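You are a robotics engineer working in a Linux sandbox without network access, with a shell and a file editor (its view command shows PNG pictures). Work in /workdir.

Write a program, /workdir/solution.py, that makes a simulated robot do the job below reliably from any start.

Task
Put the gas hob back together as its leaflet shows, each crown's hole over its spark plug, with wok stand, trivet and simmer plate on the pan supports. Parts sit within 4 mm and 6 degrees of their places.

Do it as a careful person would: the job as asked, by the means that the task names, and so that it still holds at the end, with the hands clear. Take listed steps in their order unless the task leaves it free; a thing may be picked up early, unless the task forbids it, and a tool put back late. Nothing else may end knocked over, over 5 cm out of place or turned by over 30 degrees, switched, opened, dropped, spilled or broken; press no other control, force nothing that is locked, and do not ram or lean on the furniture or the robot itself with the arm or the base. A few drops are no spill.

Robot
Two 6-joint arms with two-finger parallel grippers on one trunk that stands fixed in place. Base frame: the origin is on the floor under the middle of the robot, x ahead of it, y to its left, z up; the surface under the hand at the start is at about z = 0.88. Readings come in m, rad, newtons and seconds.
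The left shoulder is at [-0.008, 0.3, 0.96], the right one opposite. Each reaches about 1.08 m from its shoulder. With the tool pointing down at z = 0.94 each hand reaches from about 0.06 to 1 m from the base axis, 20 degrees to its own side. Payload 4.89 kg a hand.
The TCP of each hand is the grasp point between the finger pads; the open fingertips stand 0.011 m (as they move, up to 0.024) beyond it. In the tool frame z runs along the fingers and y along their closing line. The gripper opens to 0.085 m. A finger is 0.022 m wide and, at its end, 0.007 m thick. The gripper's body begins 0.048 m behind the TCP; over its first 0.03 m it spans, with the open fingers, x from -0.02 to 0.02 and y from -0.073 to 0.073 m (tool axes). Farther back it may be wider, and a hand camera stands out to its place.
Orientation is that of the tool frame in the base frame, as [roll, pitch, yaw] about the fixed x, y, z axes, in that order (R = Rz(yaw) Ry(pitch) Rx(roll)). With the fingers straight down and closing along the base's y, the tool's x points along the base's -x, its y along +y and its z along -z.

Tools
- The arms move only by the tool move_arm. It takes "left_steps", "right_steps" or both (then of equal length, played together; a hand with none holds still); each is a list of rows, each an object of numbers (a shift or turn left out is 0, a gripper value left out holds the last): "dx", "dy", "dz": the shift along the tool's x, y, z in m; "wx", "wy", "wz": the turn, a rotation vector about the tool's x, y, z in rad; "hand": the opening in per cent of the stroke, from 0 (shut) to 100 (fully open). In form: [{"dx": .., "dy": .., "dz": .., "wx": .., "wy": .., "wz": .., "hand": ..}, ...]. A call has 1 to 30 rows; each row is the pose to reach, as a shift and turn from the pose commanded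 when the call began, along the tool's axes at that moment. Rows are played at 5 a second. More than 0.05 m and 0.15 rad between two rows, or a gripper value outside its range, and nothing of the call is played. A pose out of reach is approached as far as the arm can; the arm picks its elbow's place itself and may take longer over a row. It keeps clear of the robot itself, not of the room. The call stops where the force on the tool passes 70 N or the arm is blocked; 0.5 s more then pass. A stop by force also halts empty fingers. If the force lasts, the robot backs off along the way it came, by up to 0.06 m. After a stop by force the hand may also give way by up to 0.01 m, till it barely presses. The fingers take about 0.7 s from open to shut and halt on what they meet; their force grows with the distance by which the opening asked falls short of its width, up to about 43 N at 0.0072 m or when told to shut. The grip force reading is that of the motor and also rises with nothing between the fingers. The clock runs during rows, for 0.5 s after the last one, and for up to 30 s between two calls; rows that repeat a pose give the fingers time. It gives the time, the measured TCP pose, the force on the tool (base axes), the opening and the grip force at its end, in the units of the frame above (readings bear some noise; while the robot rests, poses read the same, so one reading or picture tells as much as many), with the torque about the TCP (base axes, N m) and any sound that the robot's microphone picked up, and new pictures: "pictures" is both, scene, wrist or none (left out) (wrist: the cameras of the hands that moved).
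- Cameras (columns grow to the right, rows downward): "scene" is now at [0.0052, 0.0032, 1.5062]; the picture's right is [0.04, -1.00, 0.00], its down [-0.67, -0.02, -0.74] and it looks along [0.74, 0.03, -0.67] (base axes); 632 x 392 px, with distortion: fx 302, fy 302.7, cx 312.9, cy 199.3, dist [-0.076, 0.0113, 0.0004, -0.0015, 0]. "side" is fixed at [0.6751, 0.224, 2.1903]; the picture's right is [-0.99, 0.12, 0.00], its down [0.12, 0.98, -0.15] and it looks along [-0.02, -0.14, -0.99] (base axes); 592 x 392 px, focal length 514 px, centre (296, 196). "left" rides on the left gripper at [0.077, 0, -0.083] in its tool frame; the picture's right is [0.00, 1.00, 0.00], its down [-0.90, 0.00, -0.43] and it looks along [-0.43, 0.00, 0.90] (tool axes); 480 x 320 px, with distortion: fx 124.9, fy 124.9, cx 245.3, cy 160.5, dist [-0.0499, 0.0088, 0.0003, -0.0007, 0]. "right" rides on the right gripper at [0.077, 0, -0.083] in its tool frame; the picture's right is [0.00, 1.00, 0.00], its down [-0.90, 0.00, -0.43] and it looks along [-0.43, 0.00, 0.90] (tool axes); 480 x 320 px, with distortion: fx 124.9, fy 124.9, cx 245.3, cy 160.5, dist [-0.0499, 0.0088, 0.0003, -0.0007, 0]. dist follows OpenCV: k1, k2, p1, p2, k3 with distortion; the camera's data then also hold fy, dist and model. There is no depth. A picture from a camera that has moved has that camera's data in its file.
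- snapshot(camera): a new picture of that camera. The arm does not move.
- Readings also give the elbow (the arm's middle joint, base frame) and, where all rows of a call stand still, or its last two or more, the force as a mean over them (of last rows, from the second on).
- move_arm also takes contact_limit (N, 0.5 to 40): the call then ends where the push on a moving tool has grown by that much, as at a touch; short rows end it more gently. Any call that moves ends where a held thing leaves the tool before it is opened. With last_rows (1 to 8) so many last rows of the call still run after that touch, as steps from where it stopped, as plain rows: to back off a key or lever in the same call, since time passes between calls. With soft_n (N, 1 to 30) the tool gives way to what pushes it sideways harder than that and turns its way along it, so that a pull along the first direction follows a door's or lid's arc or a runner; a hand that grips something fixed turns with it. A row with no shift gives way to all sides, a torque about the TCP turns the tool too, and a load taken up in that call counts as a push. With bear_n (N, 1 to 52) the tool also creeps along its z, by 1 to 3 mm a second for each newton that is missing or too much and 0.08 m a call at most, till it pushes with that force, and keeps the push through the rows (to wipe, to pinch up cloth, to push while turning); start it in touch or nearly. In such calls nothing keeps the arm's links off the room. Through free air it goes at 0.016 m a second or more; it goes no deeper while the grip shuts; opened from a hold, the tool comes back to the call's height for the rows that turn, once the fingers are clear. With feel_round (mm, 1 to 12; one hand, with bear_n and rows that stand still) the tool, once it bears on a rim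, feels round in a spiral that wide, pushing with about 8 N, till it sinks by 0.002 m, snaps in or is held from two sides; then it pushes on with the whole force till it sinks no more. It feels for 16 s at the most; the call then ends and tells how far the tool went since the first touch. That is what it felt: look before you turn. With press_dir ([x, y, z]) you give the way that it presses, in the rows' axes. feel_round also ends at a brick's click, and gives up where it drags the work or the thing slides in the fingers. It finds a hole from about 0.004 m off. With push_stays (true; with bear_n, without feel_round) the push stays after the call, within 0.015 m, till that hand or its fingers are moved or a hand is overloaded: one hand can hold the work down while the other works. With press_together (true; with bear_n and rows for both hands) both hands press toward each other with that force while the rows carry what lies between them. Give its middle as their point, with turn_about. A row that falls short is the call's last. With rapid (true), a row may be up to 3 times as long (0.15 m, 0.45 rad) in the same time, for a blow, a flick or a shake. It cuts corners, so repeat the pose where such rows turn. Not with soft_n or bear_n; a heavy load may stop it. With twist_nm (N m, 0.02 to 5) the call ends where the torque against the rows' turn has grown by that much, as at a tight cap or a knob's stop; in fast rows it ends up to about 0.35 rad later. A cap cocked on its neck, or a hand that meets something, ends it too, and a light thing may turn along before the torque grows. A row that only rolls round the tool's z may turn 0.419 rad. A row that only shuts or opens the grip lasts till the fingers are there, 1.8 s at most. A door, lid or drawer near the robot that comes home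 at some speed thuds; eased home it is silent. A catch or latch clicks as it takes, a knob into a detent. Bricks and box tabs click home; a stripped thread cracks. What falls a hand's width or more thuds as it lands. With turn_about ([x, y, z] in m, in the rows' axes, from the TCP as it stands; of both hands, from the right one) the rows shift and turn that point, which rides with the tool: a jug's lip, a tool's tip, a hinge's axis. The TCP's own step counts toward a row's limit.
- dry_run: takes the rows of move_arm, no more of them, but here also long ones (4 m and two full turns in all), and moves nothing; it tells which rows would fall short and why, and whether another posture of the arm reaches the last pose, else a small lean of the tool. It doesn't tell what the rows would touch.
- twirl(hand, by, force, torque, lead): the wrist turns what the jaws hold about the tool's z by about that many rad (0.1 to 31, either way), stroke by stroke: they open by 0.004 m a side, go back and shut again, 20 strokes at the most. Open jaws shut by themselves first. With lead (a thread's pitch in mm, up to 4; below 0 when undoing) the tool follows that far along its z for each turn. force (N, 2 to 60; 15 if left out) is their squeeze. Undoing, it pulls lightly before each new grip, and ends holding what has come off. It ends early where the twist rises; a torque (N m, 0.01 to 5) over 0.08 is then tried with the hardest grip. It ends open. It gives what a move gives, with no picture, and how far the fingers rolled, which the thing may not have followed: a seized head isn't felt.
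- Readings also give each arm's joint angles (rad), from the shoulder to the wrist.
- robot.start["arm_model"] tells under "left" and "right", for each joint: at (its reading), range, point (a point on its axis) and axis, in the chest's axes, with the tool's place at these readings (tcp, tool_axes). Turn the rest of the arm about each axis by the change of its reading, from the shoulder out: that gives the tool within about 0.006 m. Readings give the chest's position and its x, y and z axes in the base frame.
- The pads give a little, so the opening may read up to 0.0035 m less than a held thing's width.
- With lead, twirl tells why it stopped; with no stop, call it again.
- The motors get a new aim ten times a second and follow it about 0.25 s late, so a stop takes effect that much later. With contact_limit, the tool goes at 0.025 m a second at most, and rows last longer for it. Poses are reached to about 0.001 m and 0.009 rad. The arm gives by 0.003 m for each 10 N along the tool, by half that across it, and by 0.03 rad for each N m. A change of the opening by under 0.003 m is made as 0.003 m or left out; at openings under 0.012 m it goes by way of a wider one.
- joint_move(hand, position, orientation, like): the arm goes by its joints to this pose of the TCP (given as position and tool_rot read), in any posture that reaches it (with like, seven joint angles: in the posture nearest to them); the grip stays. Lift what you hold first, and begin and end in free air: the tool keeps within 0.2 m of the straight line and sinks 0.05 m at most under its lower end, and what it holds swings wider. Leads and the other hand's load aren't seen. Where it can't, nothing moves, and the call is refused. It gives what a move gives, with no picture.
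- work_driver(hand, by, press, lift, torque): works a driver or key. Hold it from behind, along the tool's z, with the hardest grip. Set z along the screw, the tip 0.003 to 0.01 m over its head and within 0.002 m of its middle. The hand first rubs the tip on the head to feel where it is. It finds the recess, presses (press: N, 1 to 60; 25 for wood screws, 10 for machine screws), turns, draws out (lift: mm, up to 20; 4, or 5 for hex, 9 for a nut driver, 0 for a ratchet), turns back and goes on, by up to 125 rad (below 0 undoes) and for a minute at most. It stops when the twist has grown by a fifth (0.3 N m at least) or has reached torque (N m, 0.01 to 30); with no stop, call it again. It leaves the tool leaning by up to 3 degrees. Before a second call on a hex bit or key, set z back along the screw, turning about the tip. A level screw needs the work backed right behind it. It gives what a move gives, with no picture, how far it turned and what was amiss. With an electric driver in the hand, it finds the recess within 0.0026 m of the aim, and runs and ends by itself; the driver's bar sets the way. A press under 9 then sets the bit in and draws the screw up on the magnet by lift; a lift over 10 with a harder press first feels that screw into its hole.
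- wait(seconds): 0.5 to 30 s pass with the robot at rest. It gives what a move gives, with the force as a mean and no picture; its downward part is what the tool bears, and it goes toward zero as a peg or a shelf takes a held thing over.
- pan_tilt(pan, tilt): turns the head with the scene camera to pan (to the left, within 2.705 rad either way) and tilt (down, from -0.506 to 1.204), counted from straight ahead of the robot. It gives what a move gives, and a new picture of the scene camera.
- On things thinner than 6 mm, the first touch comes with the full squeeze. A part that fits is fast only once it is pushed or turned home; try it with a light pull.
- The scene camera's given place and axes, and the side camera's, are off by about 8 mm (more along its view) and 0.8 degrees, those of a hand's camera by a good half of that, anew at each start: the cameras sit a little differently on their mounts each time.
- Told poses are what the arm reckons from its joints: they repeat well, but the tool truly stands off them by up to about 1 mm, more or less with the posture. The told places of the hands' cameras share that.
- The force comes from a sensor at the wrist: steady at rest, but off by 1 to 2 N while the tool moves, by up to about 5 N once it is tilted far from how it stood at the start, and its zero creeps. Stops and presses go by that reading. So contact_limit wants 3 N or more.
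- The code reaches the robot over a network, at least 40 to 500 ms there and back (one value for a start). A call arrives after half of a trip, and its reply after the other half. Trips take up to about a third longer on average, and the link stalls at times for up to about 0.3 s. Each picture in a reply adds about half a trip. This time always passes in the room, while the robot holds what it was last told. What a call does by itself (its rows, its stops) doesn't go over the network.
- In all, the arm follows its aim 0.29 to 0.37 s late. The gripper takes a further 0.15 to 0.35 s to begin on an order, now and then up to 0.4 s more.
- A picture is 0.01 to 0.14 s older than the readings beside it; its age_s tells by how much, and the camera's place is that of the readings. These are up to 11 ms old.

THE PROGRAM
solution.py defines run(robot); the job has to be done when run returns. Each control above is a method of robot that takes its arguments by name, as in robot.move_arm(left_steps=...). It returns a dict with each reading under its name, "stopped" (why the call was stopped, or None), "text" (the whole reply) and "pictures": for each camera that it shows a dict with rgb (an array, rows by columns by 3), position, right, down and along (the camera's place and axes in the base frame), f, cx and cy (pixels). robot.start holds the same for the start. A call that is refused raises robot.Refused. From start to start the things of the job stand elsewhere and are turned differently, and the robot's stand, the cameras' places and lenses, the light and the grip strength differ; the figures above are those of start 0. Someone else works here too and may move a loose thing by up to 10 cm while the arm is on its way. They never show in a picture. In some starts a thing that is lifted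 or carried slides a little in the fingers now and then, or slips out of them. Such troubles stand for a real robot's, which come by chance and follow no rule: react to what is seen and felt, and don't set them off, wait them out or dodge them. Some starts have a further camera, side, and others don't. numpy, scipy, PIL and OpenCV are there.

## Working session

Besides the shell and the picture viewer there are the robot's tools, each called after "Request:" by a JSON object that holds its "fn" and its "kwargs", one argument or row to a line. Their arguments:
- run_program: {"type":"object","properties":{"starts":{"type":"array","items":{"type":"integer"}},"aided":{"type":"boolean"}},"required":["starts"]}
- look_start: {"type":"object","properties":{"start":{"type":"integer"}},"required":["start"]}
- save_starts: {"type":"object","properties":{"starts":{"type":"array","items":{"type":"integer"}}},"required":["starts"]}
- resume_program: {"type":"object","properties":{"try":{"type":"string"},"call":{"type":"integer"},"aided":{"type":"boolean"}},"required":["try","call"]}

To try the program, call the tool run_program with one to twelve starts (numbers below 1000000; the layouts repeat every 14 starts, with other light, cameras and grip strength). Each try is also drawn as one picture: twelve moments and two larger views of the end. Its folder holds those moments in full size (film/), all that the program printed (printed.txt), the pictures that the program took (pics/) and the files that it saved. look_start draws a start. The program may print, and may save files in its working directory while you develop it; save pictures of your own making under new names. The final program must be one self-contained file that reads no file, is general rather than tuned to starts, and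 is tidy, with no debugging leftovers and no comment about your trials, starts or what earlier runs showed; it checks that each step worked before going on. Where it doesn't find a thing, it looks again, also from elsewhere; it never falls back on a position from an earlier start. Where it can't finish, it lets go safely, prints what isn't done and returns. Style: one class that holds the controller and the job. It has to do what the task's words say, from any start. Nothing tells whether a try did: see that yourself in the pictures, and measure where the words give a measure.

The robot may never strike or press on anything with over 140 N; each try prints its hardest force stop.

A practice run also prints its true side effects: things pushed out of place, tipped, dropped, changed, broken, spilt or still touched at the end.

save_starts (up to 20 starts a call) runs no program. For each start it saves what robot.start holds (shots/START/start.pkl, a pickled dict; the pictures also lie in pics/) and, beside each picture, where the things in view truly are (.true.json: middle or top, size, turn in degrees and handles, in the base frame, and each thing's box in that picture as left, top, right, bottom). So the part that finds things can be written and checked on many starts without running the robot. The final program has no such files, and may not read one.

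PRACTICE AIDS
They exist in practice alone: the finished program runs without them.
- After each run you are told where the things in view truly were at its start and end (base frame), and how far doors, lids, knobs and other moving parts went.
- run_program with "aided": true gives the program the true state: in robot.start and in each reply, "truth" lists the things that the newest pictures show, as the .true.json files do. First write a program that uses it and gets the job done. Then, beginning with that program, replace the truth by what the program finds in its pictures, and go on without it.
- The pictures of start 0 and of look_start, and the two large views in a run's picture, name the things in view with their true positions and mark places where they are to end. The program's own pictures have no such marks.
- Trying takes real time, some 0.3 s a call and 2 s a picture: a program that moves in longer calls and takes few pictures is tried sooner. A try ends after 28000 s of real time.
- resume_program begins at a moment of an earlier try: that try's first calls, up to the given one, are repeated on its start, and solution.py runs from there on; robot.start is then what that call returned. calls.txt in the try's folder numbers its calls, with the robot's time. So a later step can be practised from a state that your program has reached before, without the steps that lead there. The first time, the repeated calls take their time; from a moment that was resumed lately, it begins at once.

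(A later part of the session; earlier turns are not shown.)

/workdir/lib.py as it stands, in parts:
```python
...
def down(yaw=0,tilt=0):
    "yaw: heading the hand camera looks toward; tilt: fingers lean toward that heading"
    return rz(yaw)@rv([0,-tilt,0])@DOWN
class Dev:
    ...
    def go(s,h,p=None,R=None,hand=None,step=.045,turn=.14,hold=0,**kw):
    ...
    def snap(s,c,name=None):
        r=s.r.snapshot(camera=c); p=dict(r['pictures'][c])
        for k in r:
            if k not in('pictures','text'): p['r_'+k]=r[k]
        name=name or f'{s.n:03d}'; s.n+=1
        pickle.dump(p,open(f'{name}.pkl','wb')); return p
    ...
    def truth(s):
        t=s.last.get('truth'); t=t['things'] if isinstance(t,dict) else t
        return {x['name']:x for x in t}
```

Request:
{"fn": "run_program", "kwargs": {
  "starts": [0],
  "aided": true
}}

```text
start 0: the program ran to its end; ended at 107 s after 79 calls; force stops 0; side effects: none; picture: runs/003_start0/film.png
truly, at the start (base frame, m): medium burner crown middle [0.909, 0.172, 0.889], turned 86.0 degrees; medium burner cap middle [0.809, -0.062, 0.882], turned -90.0 degrees; wok burner crown middle [0.665, 0.255, 0.891], turned -98.0 degrees; wok centre cap middle [0.613, 0.06, 0.882], turned -90.0 degrees; wok burner ring middle [0.615, -0.028, 0.883], turned -90.0 degrees; large burner crown middle [0.795, 0.094, 0.889], turned -153.0 degrees; large burner cap middle [0.738, -0.013, 0.882], turned -90.0 degrees; small burner crown middle [0.536, 0.148, 0.89], turned -10.0 degrees; small burner cap middle [0.839, -0.002, 0.882], turned -90.0 degrees; left pan support middle [1.031, -0.28, 1.077], turned -89.0 degrees; right pan support middle [1.031, -0.56, 1.078], turned -90.0 degrees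; wok stand middle [0.4, 0.252, 0.901], turned -77.0 degrees; brass trivet middle [0.454, 0.015, 0.888], turned -93.0 degrees; simmer plate middle [0.364, 0.103, 0.89], turned 133.0 degrees
truly, at the end (base frame, m): medium burner crown middle [0.909, 0.172, 0.889], turned 86.0 degrees; medium burner cap middle [0.809, -0.062, 0.882], turned -90.0 degrees; wok burner crown middle [0.665, 0.255, 0.891], turned -98.0 degrees; wok centre cap middle [0.613, 0.06, 0.882], turned -90.0 degrees; wok burner ring middle [0.615, -0.028, 0.883], turned -90.0 degrees; large burner crown middle [0.795, 0.094, 0.889], turned -153.0 degrees; large burner cap middle [0.738, -0.013, 0.882], turned -90.0 degrees; small burner crown middle [0.536, 0.148, 0.89], turned -10.0 degrees; small burner cap middle [0.839, -0.002, 0.882], turned -90.0 degrees; left pan support middle [1.031, -0.28, 1.077], turned -89.0 degrees; right pan support middle [1.031, -0.56, 1.078], turned -90.0 degrees; wok stand middle [0.4, 0.252, 0.901], turned -77.0 degrees; brass trivet middle [0.454, 0.015, 0.888], turned -93.0 degrees; simmer plate middle [0.364, 0.103, 0.89], turned 133.0 degrees; large burner knob middle [0.533, -0.57, 0.896], turned to 0.0 degrees (shut 0.0, open 270.0); small burner knob middle [0.533, -0.51, 0.896], turned to 0.0 degrees (shut 0.0, open 270.0)
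truly, parts that move: large burner knob turns from 0 (shut) to 270 (open) degrees: 0 at the start, 0 to 0 on the way, 0 at the end; small burner knob turns from 0 (shut) to 270 (open) degrees: 0 at the start, 0 to 0 on the way, 0 at the end; medium burner knob turns from 0 (shut) to 270 (open) degrees: 0 at the start, 0 to 0 on the way, 0 at the end; wok burner knob turns from 0 (shut) to 270 (open) degrees: 0 at the start, 0 to 0 on the way, 0 at the end; top pan unit pan drawer slides from 0 (shut) to 475 (open) mm: 0 at the start, 0 to 0 on the way, 0 at the end
 0.044 1.08 ] [0.373 0.045 1.079] time: 55.7 left_position: [0.3733, 0.0447, 1.0786] left_tool_rot: [3.138, 0.005, 2.302] left_ft_force: [-0.1, 0.3, -0.6] left_ft_torque: [-0.03, -0.01, -0.01] left_grip_width: 0.0852 left_finger_force
short left [0.38  0.103 1.08 ] [0.33  0.105 1.078] time: 57.0 left_position: [0.3295, 0.1053, 1.0776] left_tool_rot: [-3.142, 0.007, 2.321] left_ft_force: [0.5, -0.3, -0.1] left_ft_torque: [0.05, 0.07, -0.01] left_grip_width: 0.0852 left_finger_force:
short left [0.394 0.089 0.945] [0.343 0.091 0.943] time: 58.7 left_position: [0.3433, 0.0913, 0.9426] left_tool_rot: [3.14, 0.002, 2.321] left_ft_force: [-0.2, 0.0, 0.5] left_ft_torque: [0.0, -0.04, 0.02] left_grip_width: 0.0852 left_finger_force: 0.1
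short left [0.352 0.131 0.945] [0.303 0.135 0.942] time: 60.4 left_position: [0.3034, 0.1347, 0.9423] left_tool_rot: [3.14, 0.005, 2.321] left_ft_force: [0.5, 0.1, 0.0] left_ft_torque: [0.01, 0.06, 0.01] left_grip_width: 0.0852 left_finger_force: 0.0 
short left [0.352 0.131 1.08 ] [0.302 0.135 1.078] time: 62.5 left_position: [0.3023, 0.1354, 1.0781] left_tool_rot: [3.14, 0.005, 2.321] left_ft_force: [-0.1, 0.2, -0.3] left_ft_torque: [-0.03, -0.02, 0.0] left_grip_width: 0.0852 left_finger_force: 0
short left [0.4   0.252 1.08 ] [0.355 0.254 1.078] time: 63.9 left_position: [0.3553, 0.2543, 1.0776] left_tool_rot: [-3.14, 0.004, 2.646] left_ft_force: [0.2, -0.1, 0.1] left_ft_torque: [0.01, 0.01, 0.0] left_grip_width: 0.0852 left_finger_force: 0.1
short left [0.418 0.243 0.945] [0.373 0.244 0.943] time: 65.6 left_position: [0.3732, 0.2443, 0.9434] left_tool_rot: [3.138, 0.002, 2.644] left_ft_force: [-0.1, 0.2, 0.2] left_ft_torque: [-0.02, -0.01, 0.0] left_grip_width: 0.0852 left_finger_force: 0
short left [0.364 0.27  0.945] [0.321 0.273 0.942] time: 67.3 left_position: [0.321, 0.2726, 0.942] left_tool_rot: [3.14, 0.005, 2.644] left_ft_force: [0.0, 0.3, -0.3] left_ft_torque: [-0.03, -0.01, 0.01] left_grip_width: 0.0852 left_finger_force: 0.1
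short left [0.364 0.27  1.08 ] [0.32  0.273 1.078] time: 69.4 left_position: [0.3205, 0.273, 1.0775] left_tool_rot: [3.138, 0.004, 2.644] left_ft_force: [0.0, 0.2, -0.7] left_ft_torque: [-0.03, 0.01, -0.01] left_grip_width: 0.0852 left_finger_force: 0
short left [0.3  0.3  1.25] [0.257 0.306 1.247] time: 71.2 left_position: [0.257, 0.3062, 1.2471] left_tool_rot: [-3.14, 0.002, 3.098] left_ft_force: [0.0, 0.2, -0.6] left_ft_torque: [-0.01, -0.01, -0.01] left_grip_width: 0.0852 left_finger_force:
```

```bash
cd /workdir; ls runs/003_start0 ; head -c 1500 runs/003_start0/printed.txt; head -5 runs/003_start0/calls.txt | cut -c1-300
cat > mont.py <<'E'
import sys,pickle,numpy as np,cv2
# mont.py out scale cols gamma files... ; optional crop by env
import os
out=sys.argv[1]; sc=float(sys.argv[2]); cols=int(sys.argv[3]); g=float(sys.argv[4]); ims=[]
crop=[int(x) for x in os.environ['CROP'].split(',')] if 'CROP' in os.environ else None
for f in sys.argv[5:]:
    im=pickle.load(open(f,'rb'))['rgb'][:,:,::-1] if f.endswith('pkl') else cv2.imread(f)
    if crop: im=im[crop[1]:crop[3],crop[0]:crop[2]]
    im=cv2.resize(np.ascontiguousarray(im),None,fx=sc,fy=sc,interpolation=cv2.INTER_CUBIC)
    im=(255*(im/255.)**g).astype(np.uint8)
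    cv2.putText(im,os.path.basename(f)[:-4],(3,14),0,.5,(0,255,255),1); ims.append(im)
h=max(i.shape[0] for i in ims); w=max(i.shape[1] for i in ims); rows=-(-len(ims)//cols)
M=np.zeros((rows*h,cols*w,3),np.uint8)
for k,im in enumerate(ims): M[k//cols*h:k//cols*h+im.shape[0],k%cols*w:k%cols*w+im.shape[1]]=im
cv2.imwrite(out,M)
E

```

```text
blarge_a.pkl
blarge_b.pkl
blarge_c.pkl
bmed_a.pkl
bmed_b.pkl
bmed_c.pkl
bsmall_a.pkl
bsmall_b.pkl
bsmall_c.pkl
bwok_a.pkl
bwok_b.pkl
bwok_c.pkl
calls.txt
film
film.png
large_a.pkl
large_b.pkl
medium_a.pkl
medium_b.pkl
pics
printed.txt
sc_a.pkl
sc_b.pkl
sc_c.pkl
simmer_a.pkl
simmer_b.pkl
small_a.pkl
small_b.pkl
solution.py
stand_a.pkl
stand_b.pkl
triv_a.pkl
triv_b.pkl
wok_a.pkl
wok_b.pkl
/workdir/runs/003_start0
<class 'list'> [{'name': 'medium burner crown', 'centre': [0.909, 0.172, 0.889], 'size': [0.065, 0.065, 0.018], 'yaw': 86.0, 'tilt': 0, 'foot_top_z': [0.88, 0.898]}, {'name': 'medium burner cap', 'centre': [0.809, -0.062, 0.882], 'size': [0.074, 0.074, 0.005], 'yaw': -90.0, 'tilt': 0, 'foot_top_z': [0.88, 0.885]},
['Refused', 'start']
time: 5.2
left_position: [0.2497, 0.3501, 1.2995]
left_tool_rot: [-3.136, 0.004, 3.14]
left_ft_force: [0.1, 0.0, 0.1]
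left_ft_torque: [0.02, 0.0, 0.01]
left_grip_width: 0.0852
left_finger_force: 0.1
left_joint angles: [-0.379, -0.649, 0.0, 1.552, 0.902, 1.566, -0.38]
left_elbow: [-0.1759, 0.318, 1.2981]
right_position: [0.2995, -0.5994, 1.25]
right_tool_rot: [3.14, 0.002, -3.14]
right_ft_force: [-0.1, 0.2, 0.0]
right_ft_torque: [-0.02, -0.02, 0.0]
right_grip_width: 0.0852
right_finger_force: 0.0
right_joint angles: [-1.11, -0.471, 0.0, 1.641, 1.168, 1.569, -1.11]
right_elbow: [-0.02, -0.2441, 1.339]
left joints allow a turn about the tool's z of: [2.618, -3.316]
chest position: [0.0001, -0.0, 0.9599]
chest axes: [[1.0, 0.0001, 0.0], [-0.0001, 1.0, -0.0001], [0.0, 0.0001, 1.0]]
head pan, tilt: [0.035, 0.735]
short left [0.909 0.172 1.08 ] [0.861 0.154 1.079] time: 41.9 left_position: [0.8611, 0.1535, 1.0793] left_tool_rot: [3.14, 0.005, 2.817] left_ft_force: [0.1, -0.2, -0.2] left_ft_torque: [0.02, -0.01, -0.01] left_grip_width: 0.0852 left_finger_force: 
short left [0.928 0.166 0.945] [0.88  0.146 0.945] time: 43.5 left_1 2.9 s move_arm
2 5.2 s move_arm
3 6.6 s pan_tilt
4 7.1 s snapshot
5 8.8 s pan_tilt
```

```bash
cd /workdir; R=runs/003_start0; python3 mont.py v/a.png 1.4 2 0.8 $R/sc_{a,b,c}.pkl; CROP=120,60,380,290 python3 mont.py v/b.png 2.3 3 0.8 $R/{small,wok,large}_a.pkl $R/{small,wok,large}_b.pkl;  CROP=120,60,380,290 python3 mont.py v/c.png 2.3 3 0.55 $R/b{small,wok,large}_a.pkl $R/b{small,wok,med}_b.pkl
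```

```text
(no output)
```

View /workdir/v/a.png

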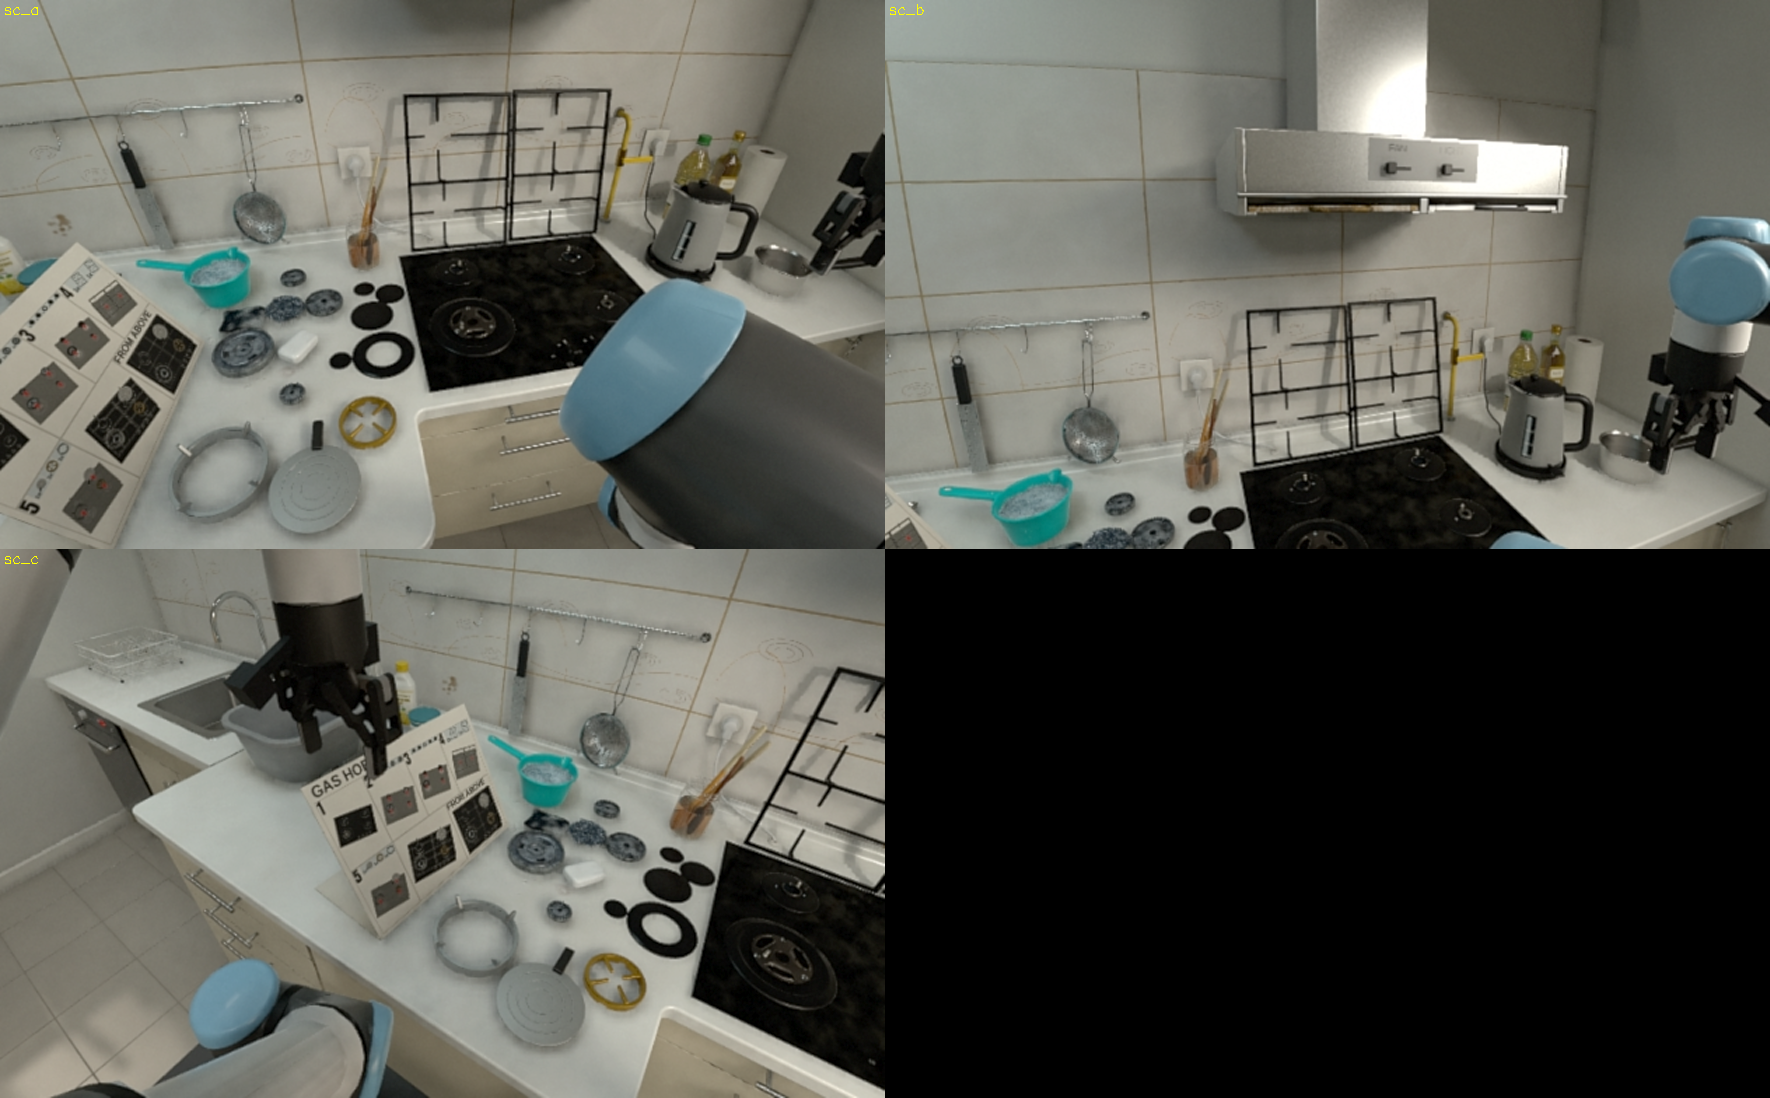

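View /workdir/v/b.png

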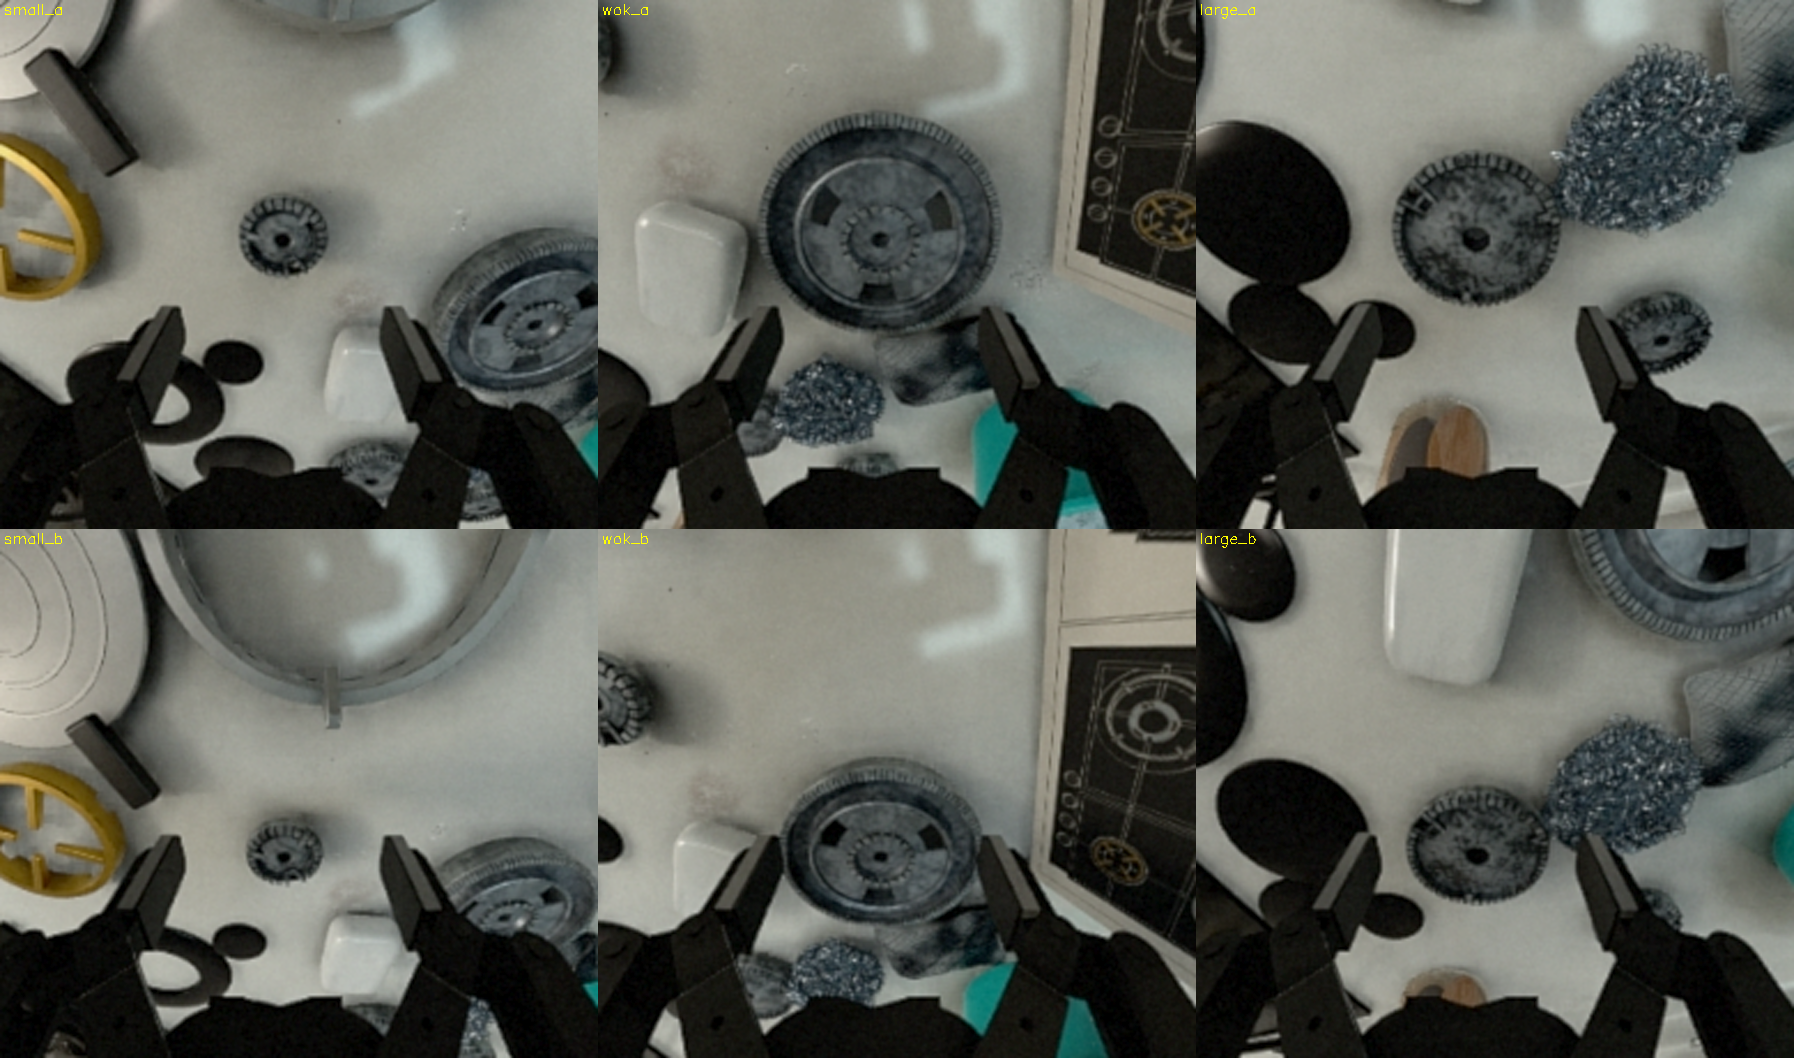

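View /workdir/v/c.png

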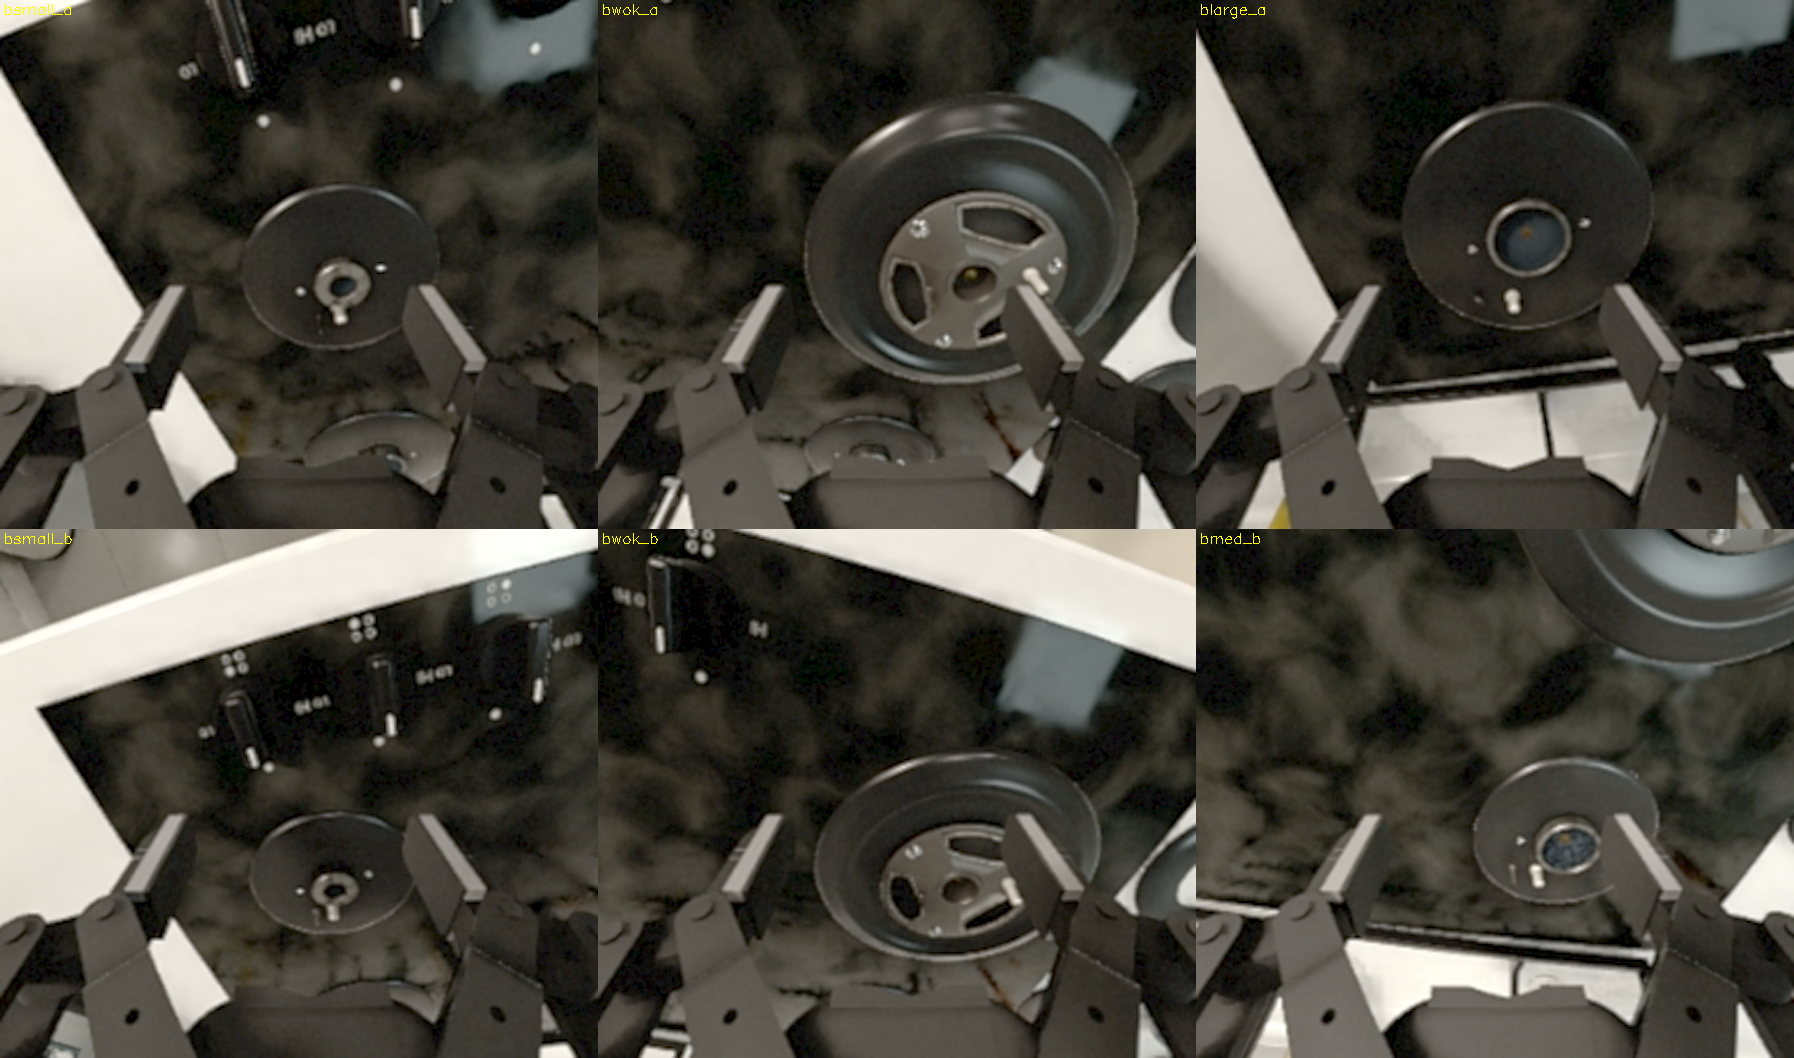

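```bash
cd /workdir; cat >> lib.py <<'E'
class Pic:
    def __init__(s,p):
        if isinstance(p,str): p=pickle.load(open(p,'rb'))
        s.d=p; s.rgb=p['rgb']; s.p=np.array(p['position'],float)
        u,_,v=np.linalg.svd(np.column_stack([p['right'],p['down'],p['along']])); s.R=u@v
        s.f=np.array([p['f'],p.get('fy',p['f'])]); s.c=np.array([p['cx'],p['cy']]); s.k=np.array(p.get('dist',np.zeros(5)),float)
    def proj(s,P):
        q=(np.asarray(P,float)-s.p)@s.R; x=q[...,0]/q[...,2]; y=q[...,1]/q[...,2]; r=x*x+y*y; k=s.k
        g=1+k[0]*r+k[1]*r*r+k[4]*r**3
        uv=np.stack([x*g+2*k[2]*x*y+k[3]*(r+2*x*x),y*g+k[2]*(r+2*y*y)+2*k[3]*x*y],-1)*s.f+s.c
        uv[q[...,2]<=0]=-1e3
        return uv
    def ray(s,uv):
        uv=np.asarray(uv,float); K=np.array([[s.f[0],0,s.c[0]],[0,s.f[1],s.c[1]],[0,0,1]])
        n=cv2.undistortPointsIter(uv.reshape(-1,1,2),K,s.k,None,None,(3,30,1e-9)).reshape(uv.shape)
        d=np.concatenate([n,np.ones(n.shape[:-1]+(1,))],-1)@s.R.T
        return d/np.linalg.norm(d,axis=-1,keepdims=True)
    def hit(s,uv,z):
        d=s.ray(uv); return s.p+d*((z-s.p[2])/d[...,2:])
    def ortho(s,c,half,res,ex=(0,-1,0),ey=(-1,0,0)):
        hx,hy=(half,half) if np.isscalar(half) else half
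        a=np.arange(-hx,hx+res/2,res); b=np.arange(-hy,hy+res/2,res)
        P=np.array(c)+a[None,:,None]*np.array(ex,float)+b[:,None,None]*np.array(ey,float)
        uv=s.proj(P).astype(np.float32)
        return cv2.remap(s.rgb,uv[...,0],uv[...,1],cv2.INTER_CUBIC)
def tri(pics,uvs):
    A=np.zeros((3,3));b=np.zeros(3)
    for p,u in zip(pics,uvs):
        d=p.ray(u); M=np.eye(3)-np.outer(d,d); A+=M; b+=M@p.p
    return np.linalg.solve(A,b)
def start(s): return pickle.load(open(f'/workdir/shots/{s}/start.pkl','rb'))
def save(f,ims,cols=None,g=1):
    if not isinstance(ims,list): ims=[ims]
    ims=[np.dstack([i]*3) if i.ndim==2 else i for i in ims]
    cols=cols or len(ims); h=max(i.shape[0] for i in ims); w=max(i.shape[1] for i in ims); rows=-(-len(ims)//cols)
    M=np.zeros((rows*h,cols*w,3),np.uint8)
    for k,im in enumerate(ims): M[k//cols*h:k//cols*h+im.shape[0],k%cols*w:k%cols*w+im.shape[1]]=np.clip(im,0,255)
    cv2.imwrite('/workdir/v/'+f+'.png',(255*(M[:,:,::-1]/255.)**g).astype(np.uint8))
E
sed -i 's/            if e>.003: print(.short.*/            if e>.004: print("short",h,np.round(p,3),np.round(pm,3),s.last["text"].split("\\n")[-1][:200]); s.cmd[h]=(pm,Rm)/' lib.py
python3 -c "
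from lib import *
from scipy.optimize import least_squares
np.set_printoptions(precision=4,suppress=True)
p=Pic(start(0)['pictures']['scene'])
c=(np.array([(52,688),(433,355),(640,585),(437,948)])+.5)/3-.5
BR,BL=p.hit(c[2:],.882); print(BR,BL)
ex=(BR-BL)/np.linalg.norm(BR-BL); n=np.cross([0,0,1],ex)
def f(x):
    u=x[0]*n+np.array([0,0,x[1]]); return (p.proj(np.array([BL+u,BR+u]))-c[:2]).ravel()
r=least_squares(f,[.1,.2]); print(r.x,r.fun,n)
print('hob',p.hit((np.array([(1052,465),(1503,476),(1706,770),(1081,761)])+.5)/3-.5,.886))
im=Pic('runs/003_start0/sc_a.pkl').ortho([.68,-.15,.884],(.65,.45),.001)
save('a',im,g=.7)
"
```

```text
[0.706  0.3437 0.882 ] [0.2995 0.3842 0.882 ]
[0.1404 0.2594] [ 0.5687  0.4295 -0.8245 -0.7883] [ 0.0991  0.9951 -0.    ]
hob [[ 0.9398 -0.1013  0.886 ]
 [ 0.9446 -0.6684  0.886 ]
 [ 0.4895 -0.6619  0.886 ]
 [ 0.489  -0.1007  0.886 ]]
```

View /workdir/v/a.png

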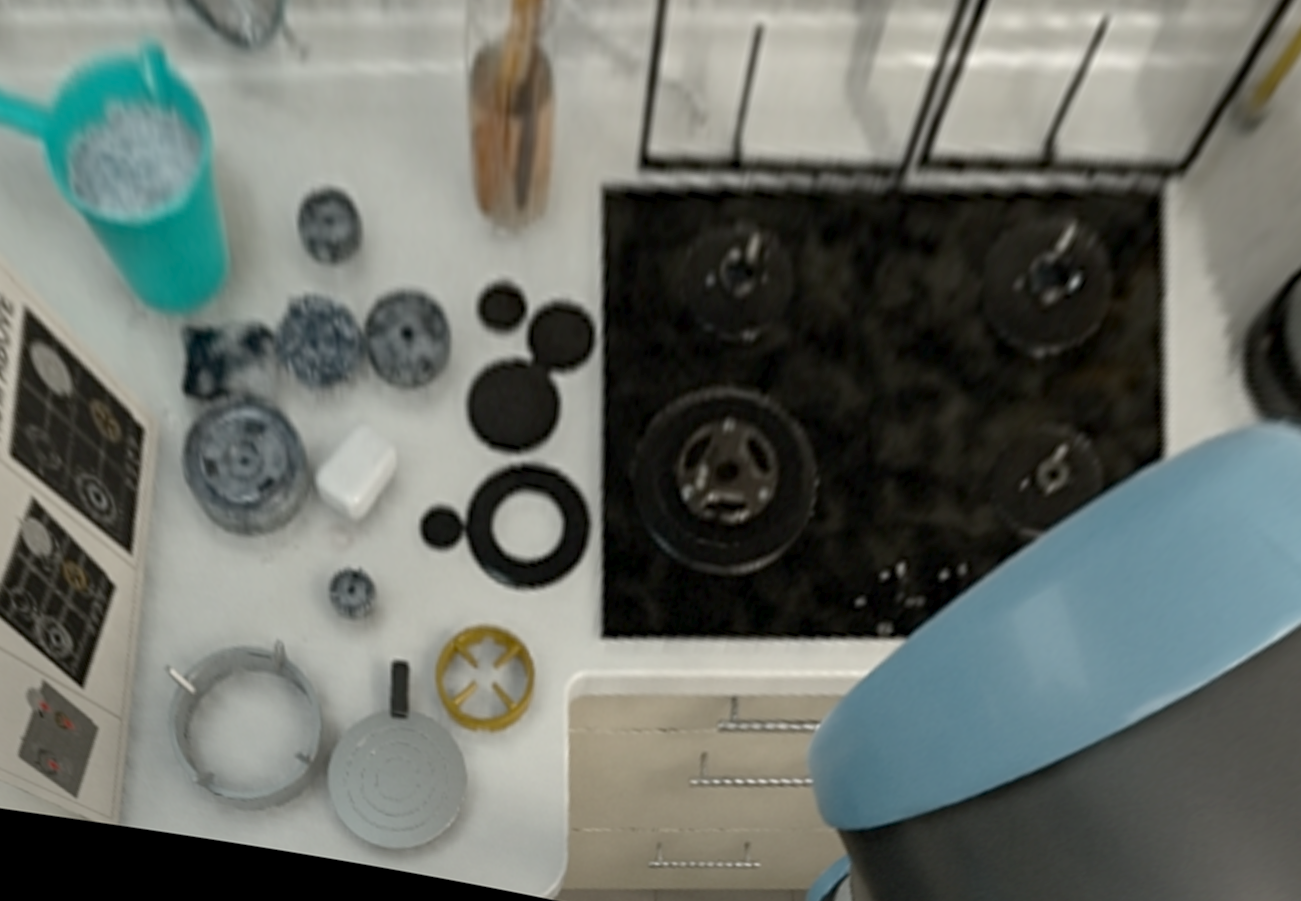

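```bash
cd /workdir; cat > solution.py <<'E'
import sys,os; sys.path.insert(0,'/workdir')
from lib import *
def run(robot):
    d=Dev(robot); T=d.truth()
    d.go('left',[.2,.6,1.35],down(0))
    BL=np.array([.305,.386,.882]); ex=np.array([.995,-.099,0]); n=np.array([.099,.995,0]); up=.476*n+np.array([0,0,.879])
    nz=np.cross(up,ex); print(nz)
    yaw=np.arctan2(n[1],n[0]); R=down(yaw,np.radians(61.5))
    d.go('right',[.5,.1,1.25],down(.8,.5))
    for i,(a,b) in enumerate([(.33,.075),(.2,.075),(.07,.075),(.15,.2),(.26,.2),(.36,.2)]):
        P=BL+a*ex+b*up-R[:,0]*.077
        if i==0: d.go('right',P-R[:,2]*.1,R)
        d.go('right',P-R[:,2]*.03,R); d.snap('right',f'leaf{i}')
    d.go('right',P-R[:,2]*.12,R)
    d.go('right',[.4,-.3,1.25],down(0))
    d.go('left',[.45,.25,1.3],down(0))
    for name in ['small burner crown','large burner crown','medium burner crown','wok burner crown']:
        p=np.array(T[name]['centre']); y0=np.arctan2(p[1]-.42,p[0]-.06)
        for k,(dy,t,back) in enumerate([(0,.45,.015),(0,.45,.04)]):
            R=down(y0+dy,t); u=np.array([np.cos(y0+dy),np.sin(y0+dy),0])
            cam=p-back*u; cam[2]=.975
            P=cam-R@np.array([.077,0,-.083])
            if k==0: d.go('left',P+[0,0,.15]-.05*u,R)
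            d.go('left',P,R,contact_limit=6) ; d.snap('left',name.split()[0]+str(k))
        d.go('left',P+[0,0,.15]-.05*u,R)
E
```

```text
(no output)
```

Request:
{"fn": "run_program", "kwargs": {
  "starts": [0],
  "aided": true
}}

```text
start 0: the program ran to its end; ended at 85 s after 42 calls; force stops 0; side effects: none; picture: runs/004_start0/film.png
truly, at the start (base frame, m): medium burner crown middle [0.909, 0.172, 0.889], turned 86.0 degrees; medium burner cap middle [0.809, -0.062, 0.882], turned -90.0 degrees; wok burner crown middle [0.665, 0.255, 0.891], turned -98.0 degrees; wok centre cap middle [0.613, 0.06, 0.882], turned -90.0 degrees; wok burner ring middle [0.615, -0.028, 0.883], turned -90.0 degrees; large burner crown middle [0.795, 0.094, 0.889], turned -153.0 degrees; large burner cap middle [0.738, -0.013, 0.882], turned -90.0 degrees; small burner crown middle [0.536, 0.148, 0.89], turned -10.0 degrees; small burner cap middle [0.839, -0.002, 0.882], turned -90.0 degrees; left pan support middle [1.031, -0.28, 1.077], turned -89.0 degrees; right pan support middle [1.031, -0.56, 1.078], turned -90.0 degrees; wok stand middle [0.4, 0.252, 0.901], turned -77.0 degrees; brass trivet middle [0.454, 0.015, 0.888], turned -93.0 degrees; simmer plate middle [0.364, 0.103, 0.89], turned 133.0 degrees
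truly, at the end (base frame, m): medium burner crown middle [0.909, 0.172, 0.889], turned 86.0 degrees; medium burner cap middle [0.809, -0.062, 0.882], turned -90.0 degrees; wok burner crown middle [0.665, 0.255, 0.891], turned -98.0 degrees; wok centre cap middle [0.613, 0.06, 0.882], turned -90.0 degrees; wok burner ring middle [0.615, -0.028, 0.883], turned -90.0 degrees; large burner crown middle [0.795, 0.094, 0.889], turned -153.0 degrees; large burner cap middle [0.738, -0.013, 0.882], turned -90.0 degrees; small burner crown middle [0.536, 0.148, 0.89], turned -10.0 degrees; small burner cap middle [0.839, -0.002, 0.882], turned -90.0 degrees; left pan support middle [1.031, -0.28, 1.077], turned -89.0 degrees; right pan support middle [1.031, -0.56, 1.078], turned -90.0 degrees; wok stand middle [0.4, 0.252, 0.901], turned -77.0 degrees; brass trivet middle [0.454, 0.015, 0.888], turned -93.0 degrees; simmer plate middle [0.364, 0.103, 0.89], turned 133.0 degrees; scouring sponge middle [0.774, 0.276, 0.89]; soap bar middle [0.659, 0.143, 0.893], turned -36.0 degrees
truly, parts that move: medium burner knob turns from 0 (shut) to 270 (open) degrees: 0 at the start, 0 to 0 on the way, 0 at the end; wok burner knob turns from 0 (shut) to 270 (open) degrees: 0 at the start, 0 to 0 on the way, 0 at the end
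[ 0.087021    0.874605   -0.47591718]
short right [0.674 0.455 1.14 ] [0.62  0.46  1.139] head pan, tilt: [0.035, 0.735]
```

```bash
cd /workdir; python3 -c "
from lib import *
R='runs/004_start0/'
BL=np.array([.305,.386,.882]); ex=np.array([.995,-.099,0]); n=np.array([.099,.995,0]); up=.476*n+np.array([0,0,.879])
ims=[]
for i,(a,b) in enumerate([(.33,.075),(.2,.075),(.07,.075),(.15,.2),(.26,.2),(.36,.2)]):
    ims.append(Pic(R+f'leaf{i}.pkl').ortho(BL+a*ex+b*up,(.085,.075),.00028,ex,-up))
save('a',ims,3,.7)
T={t['name']:t for t in __import__('json').load(open('shots/0/pics/000_scene.true.json'))['things']}
ims=[]
for k in (0,1):
  for n in ['small','medium','large','wok']:
    t=T[n+' burner crown']; a=np.radians(t['yaw']); h=t['size'][0]*.65
    ims.append(Pic(R+f'{n}{k}.pkl').ortho(t['centre'][:2]+[t['foot_top_z'][1]],h,h/220,(np.cos(a),np.sin(a),0),(np.sin(a),-np.cos(a),0)))
save('b',ims,4,.7)
"
```

```text
(no output)
```

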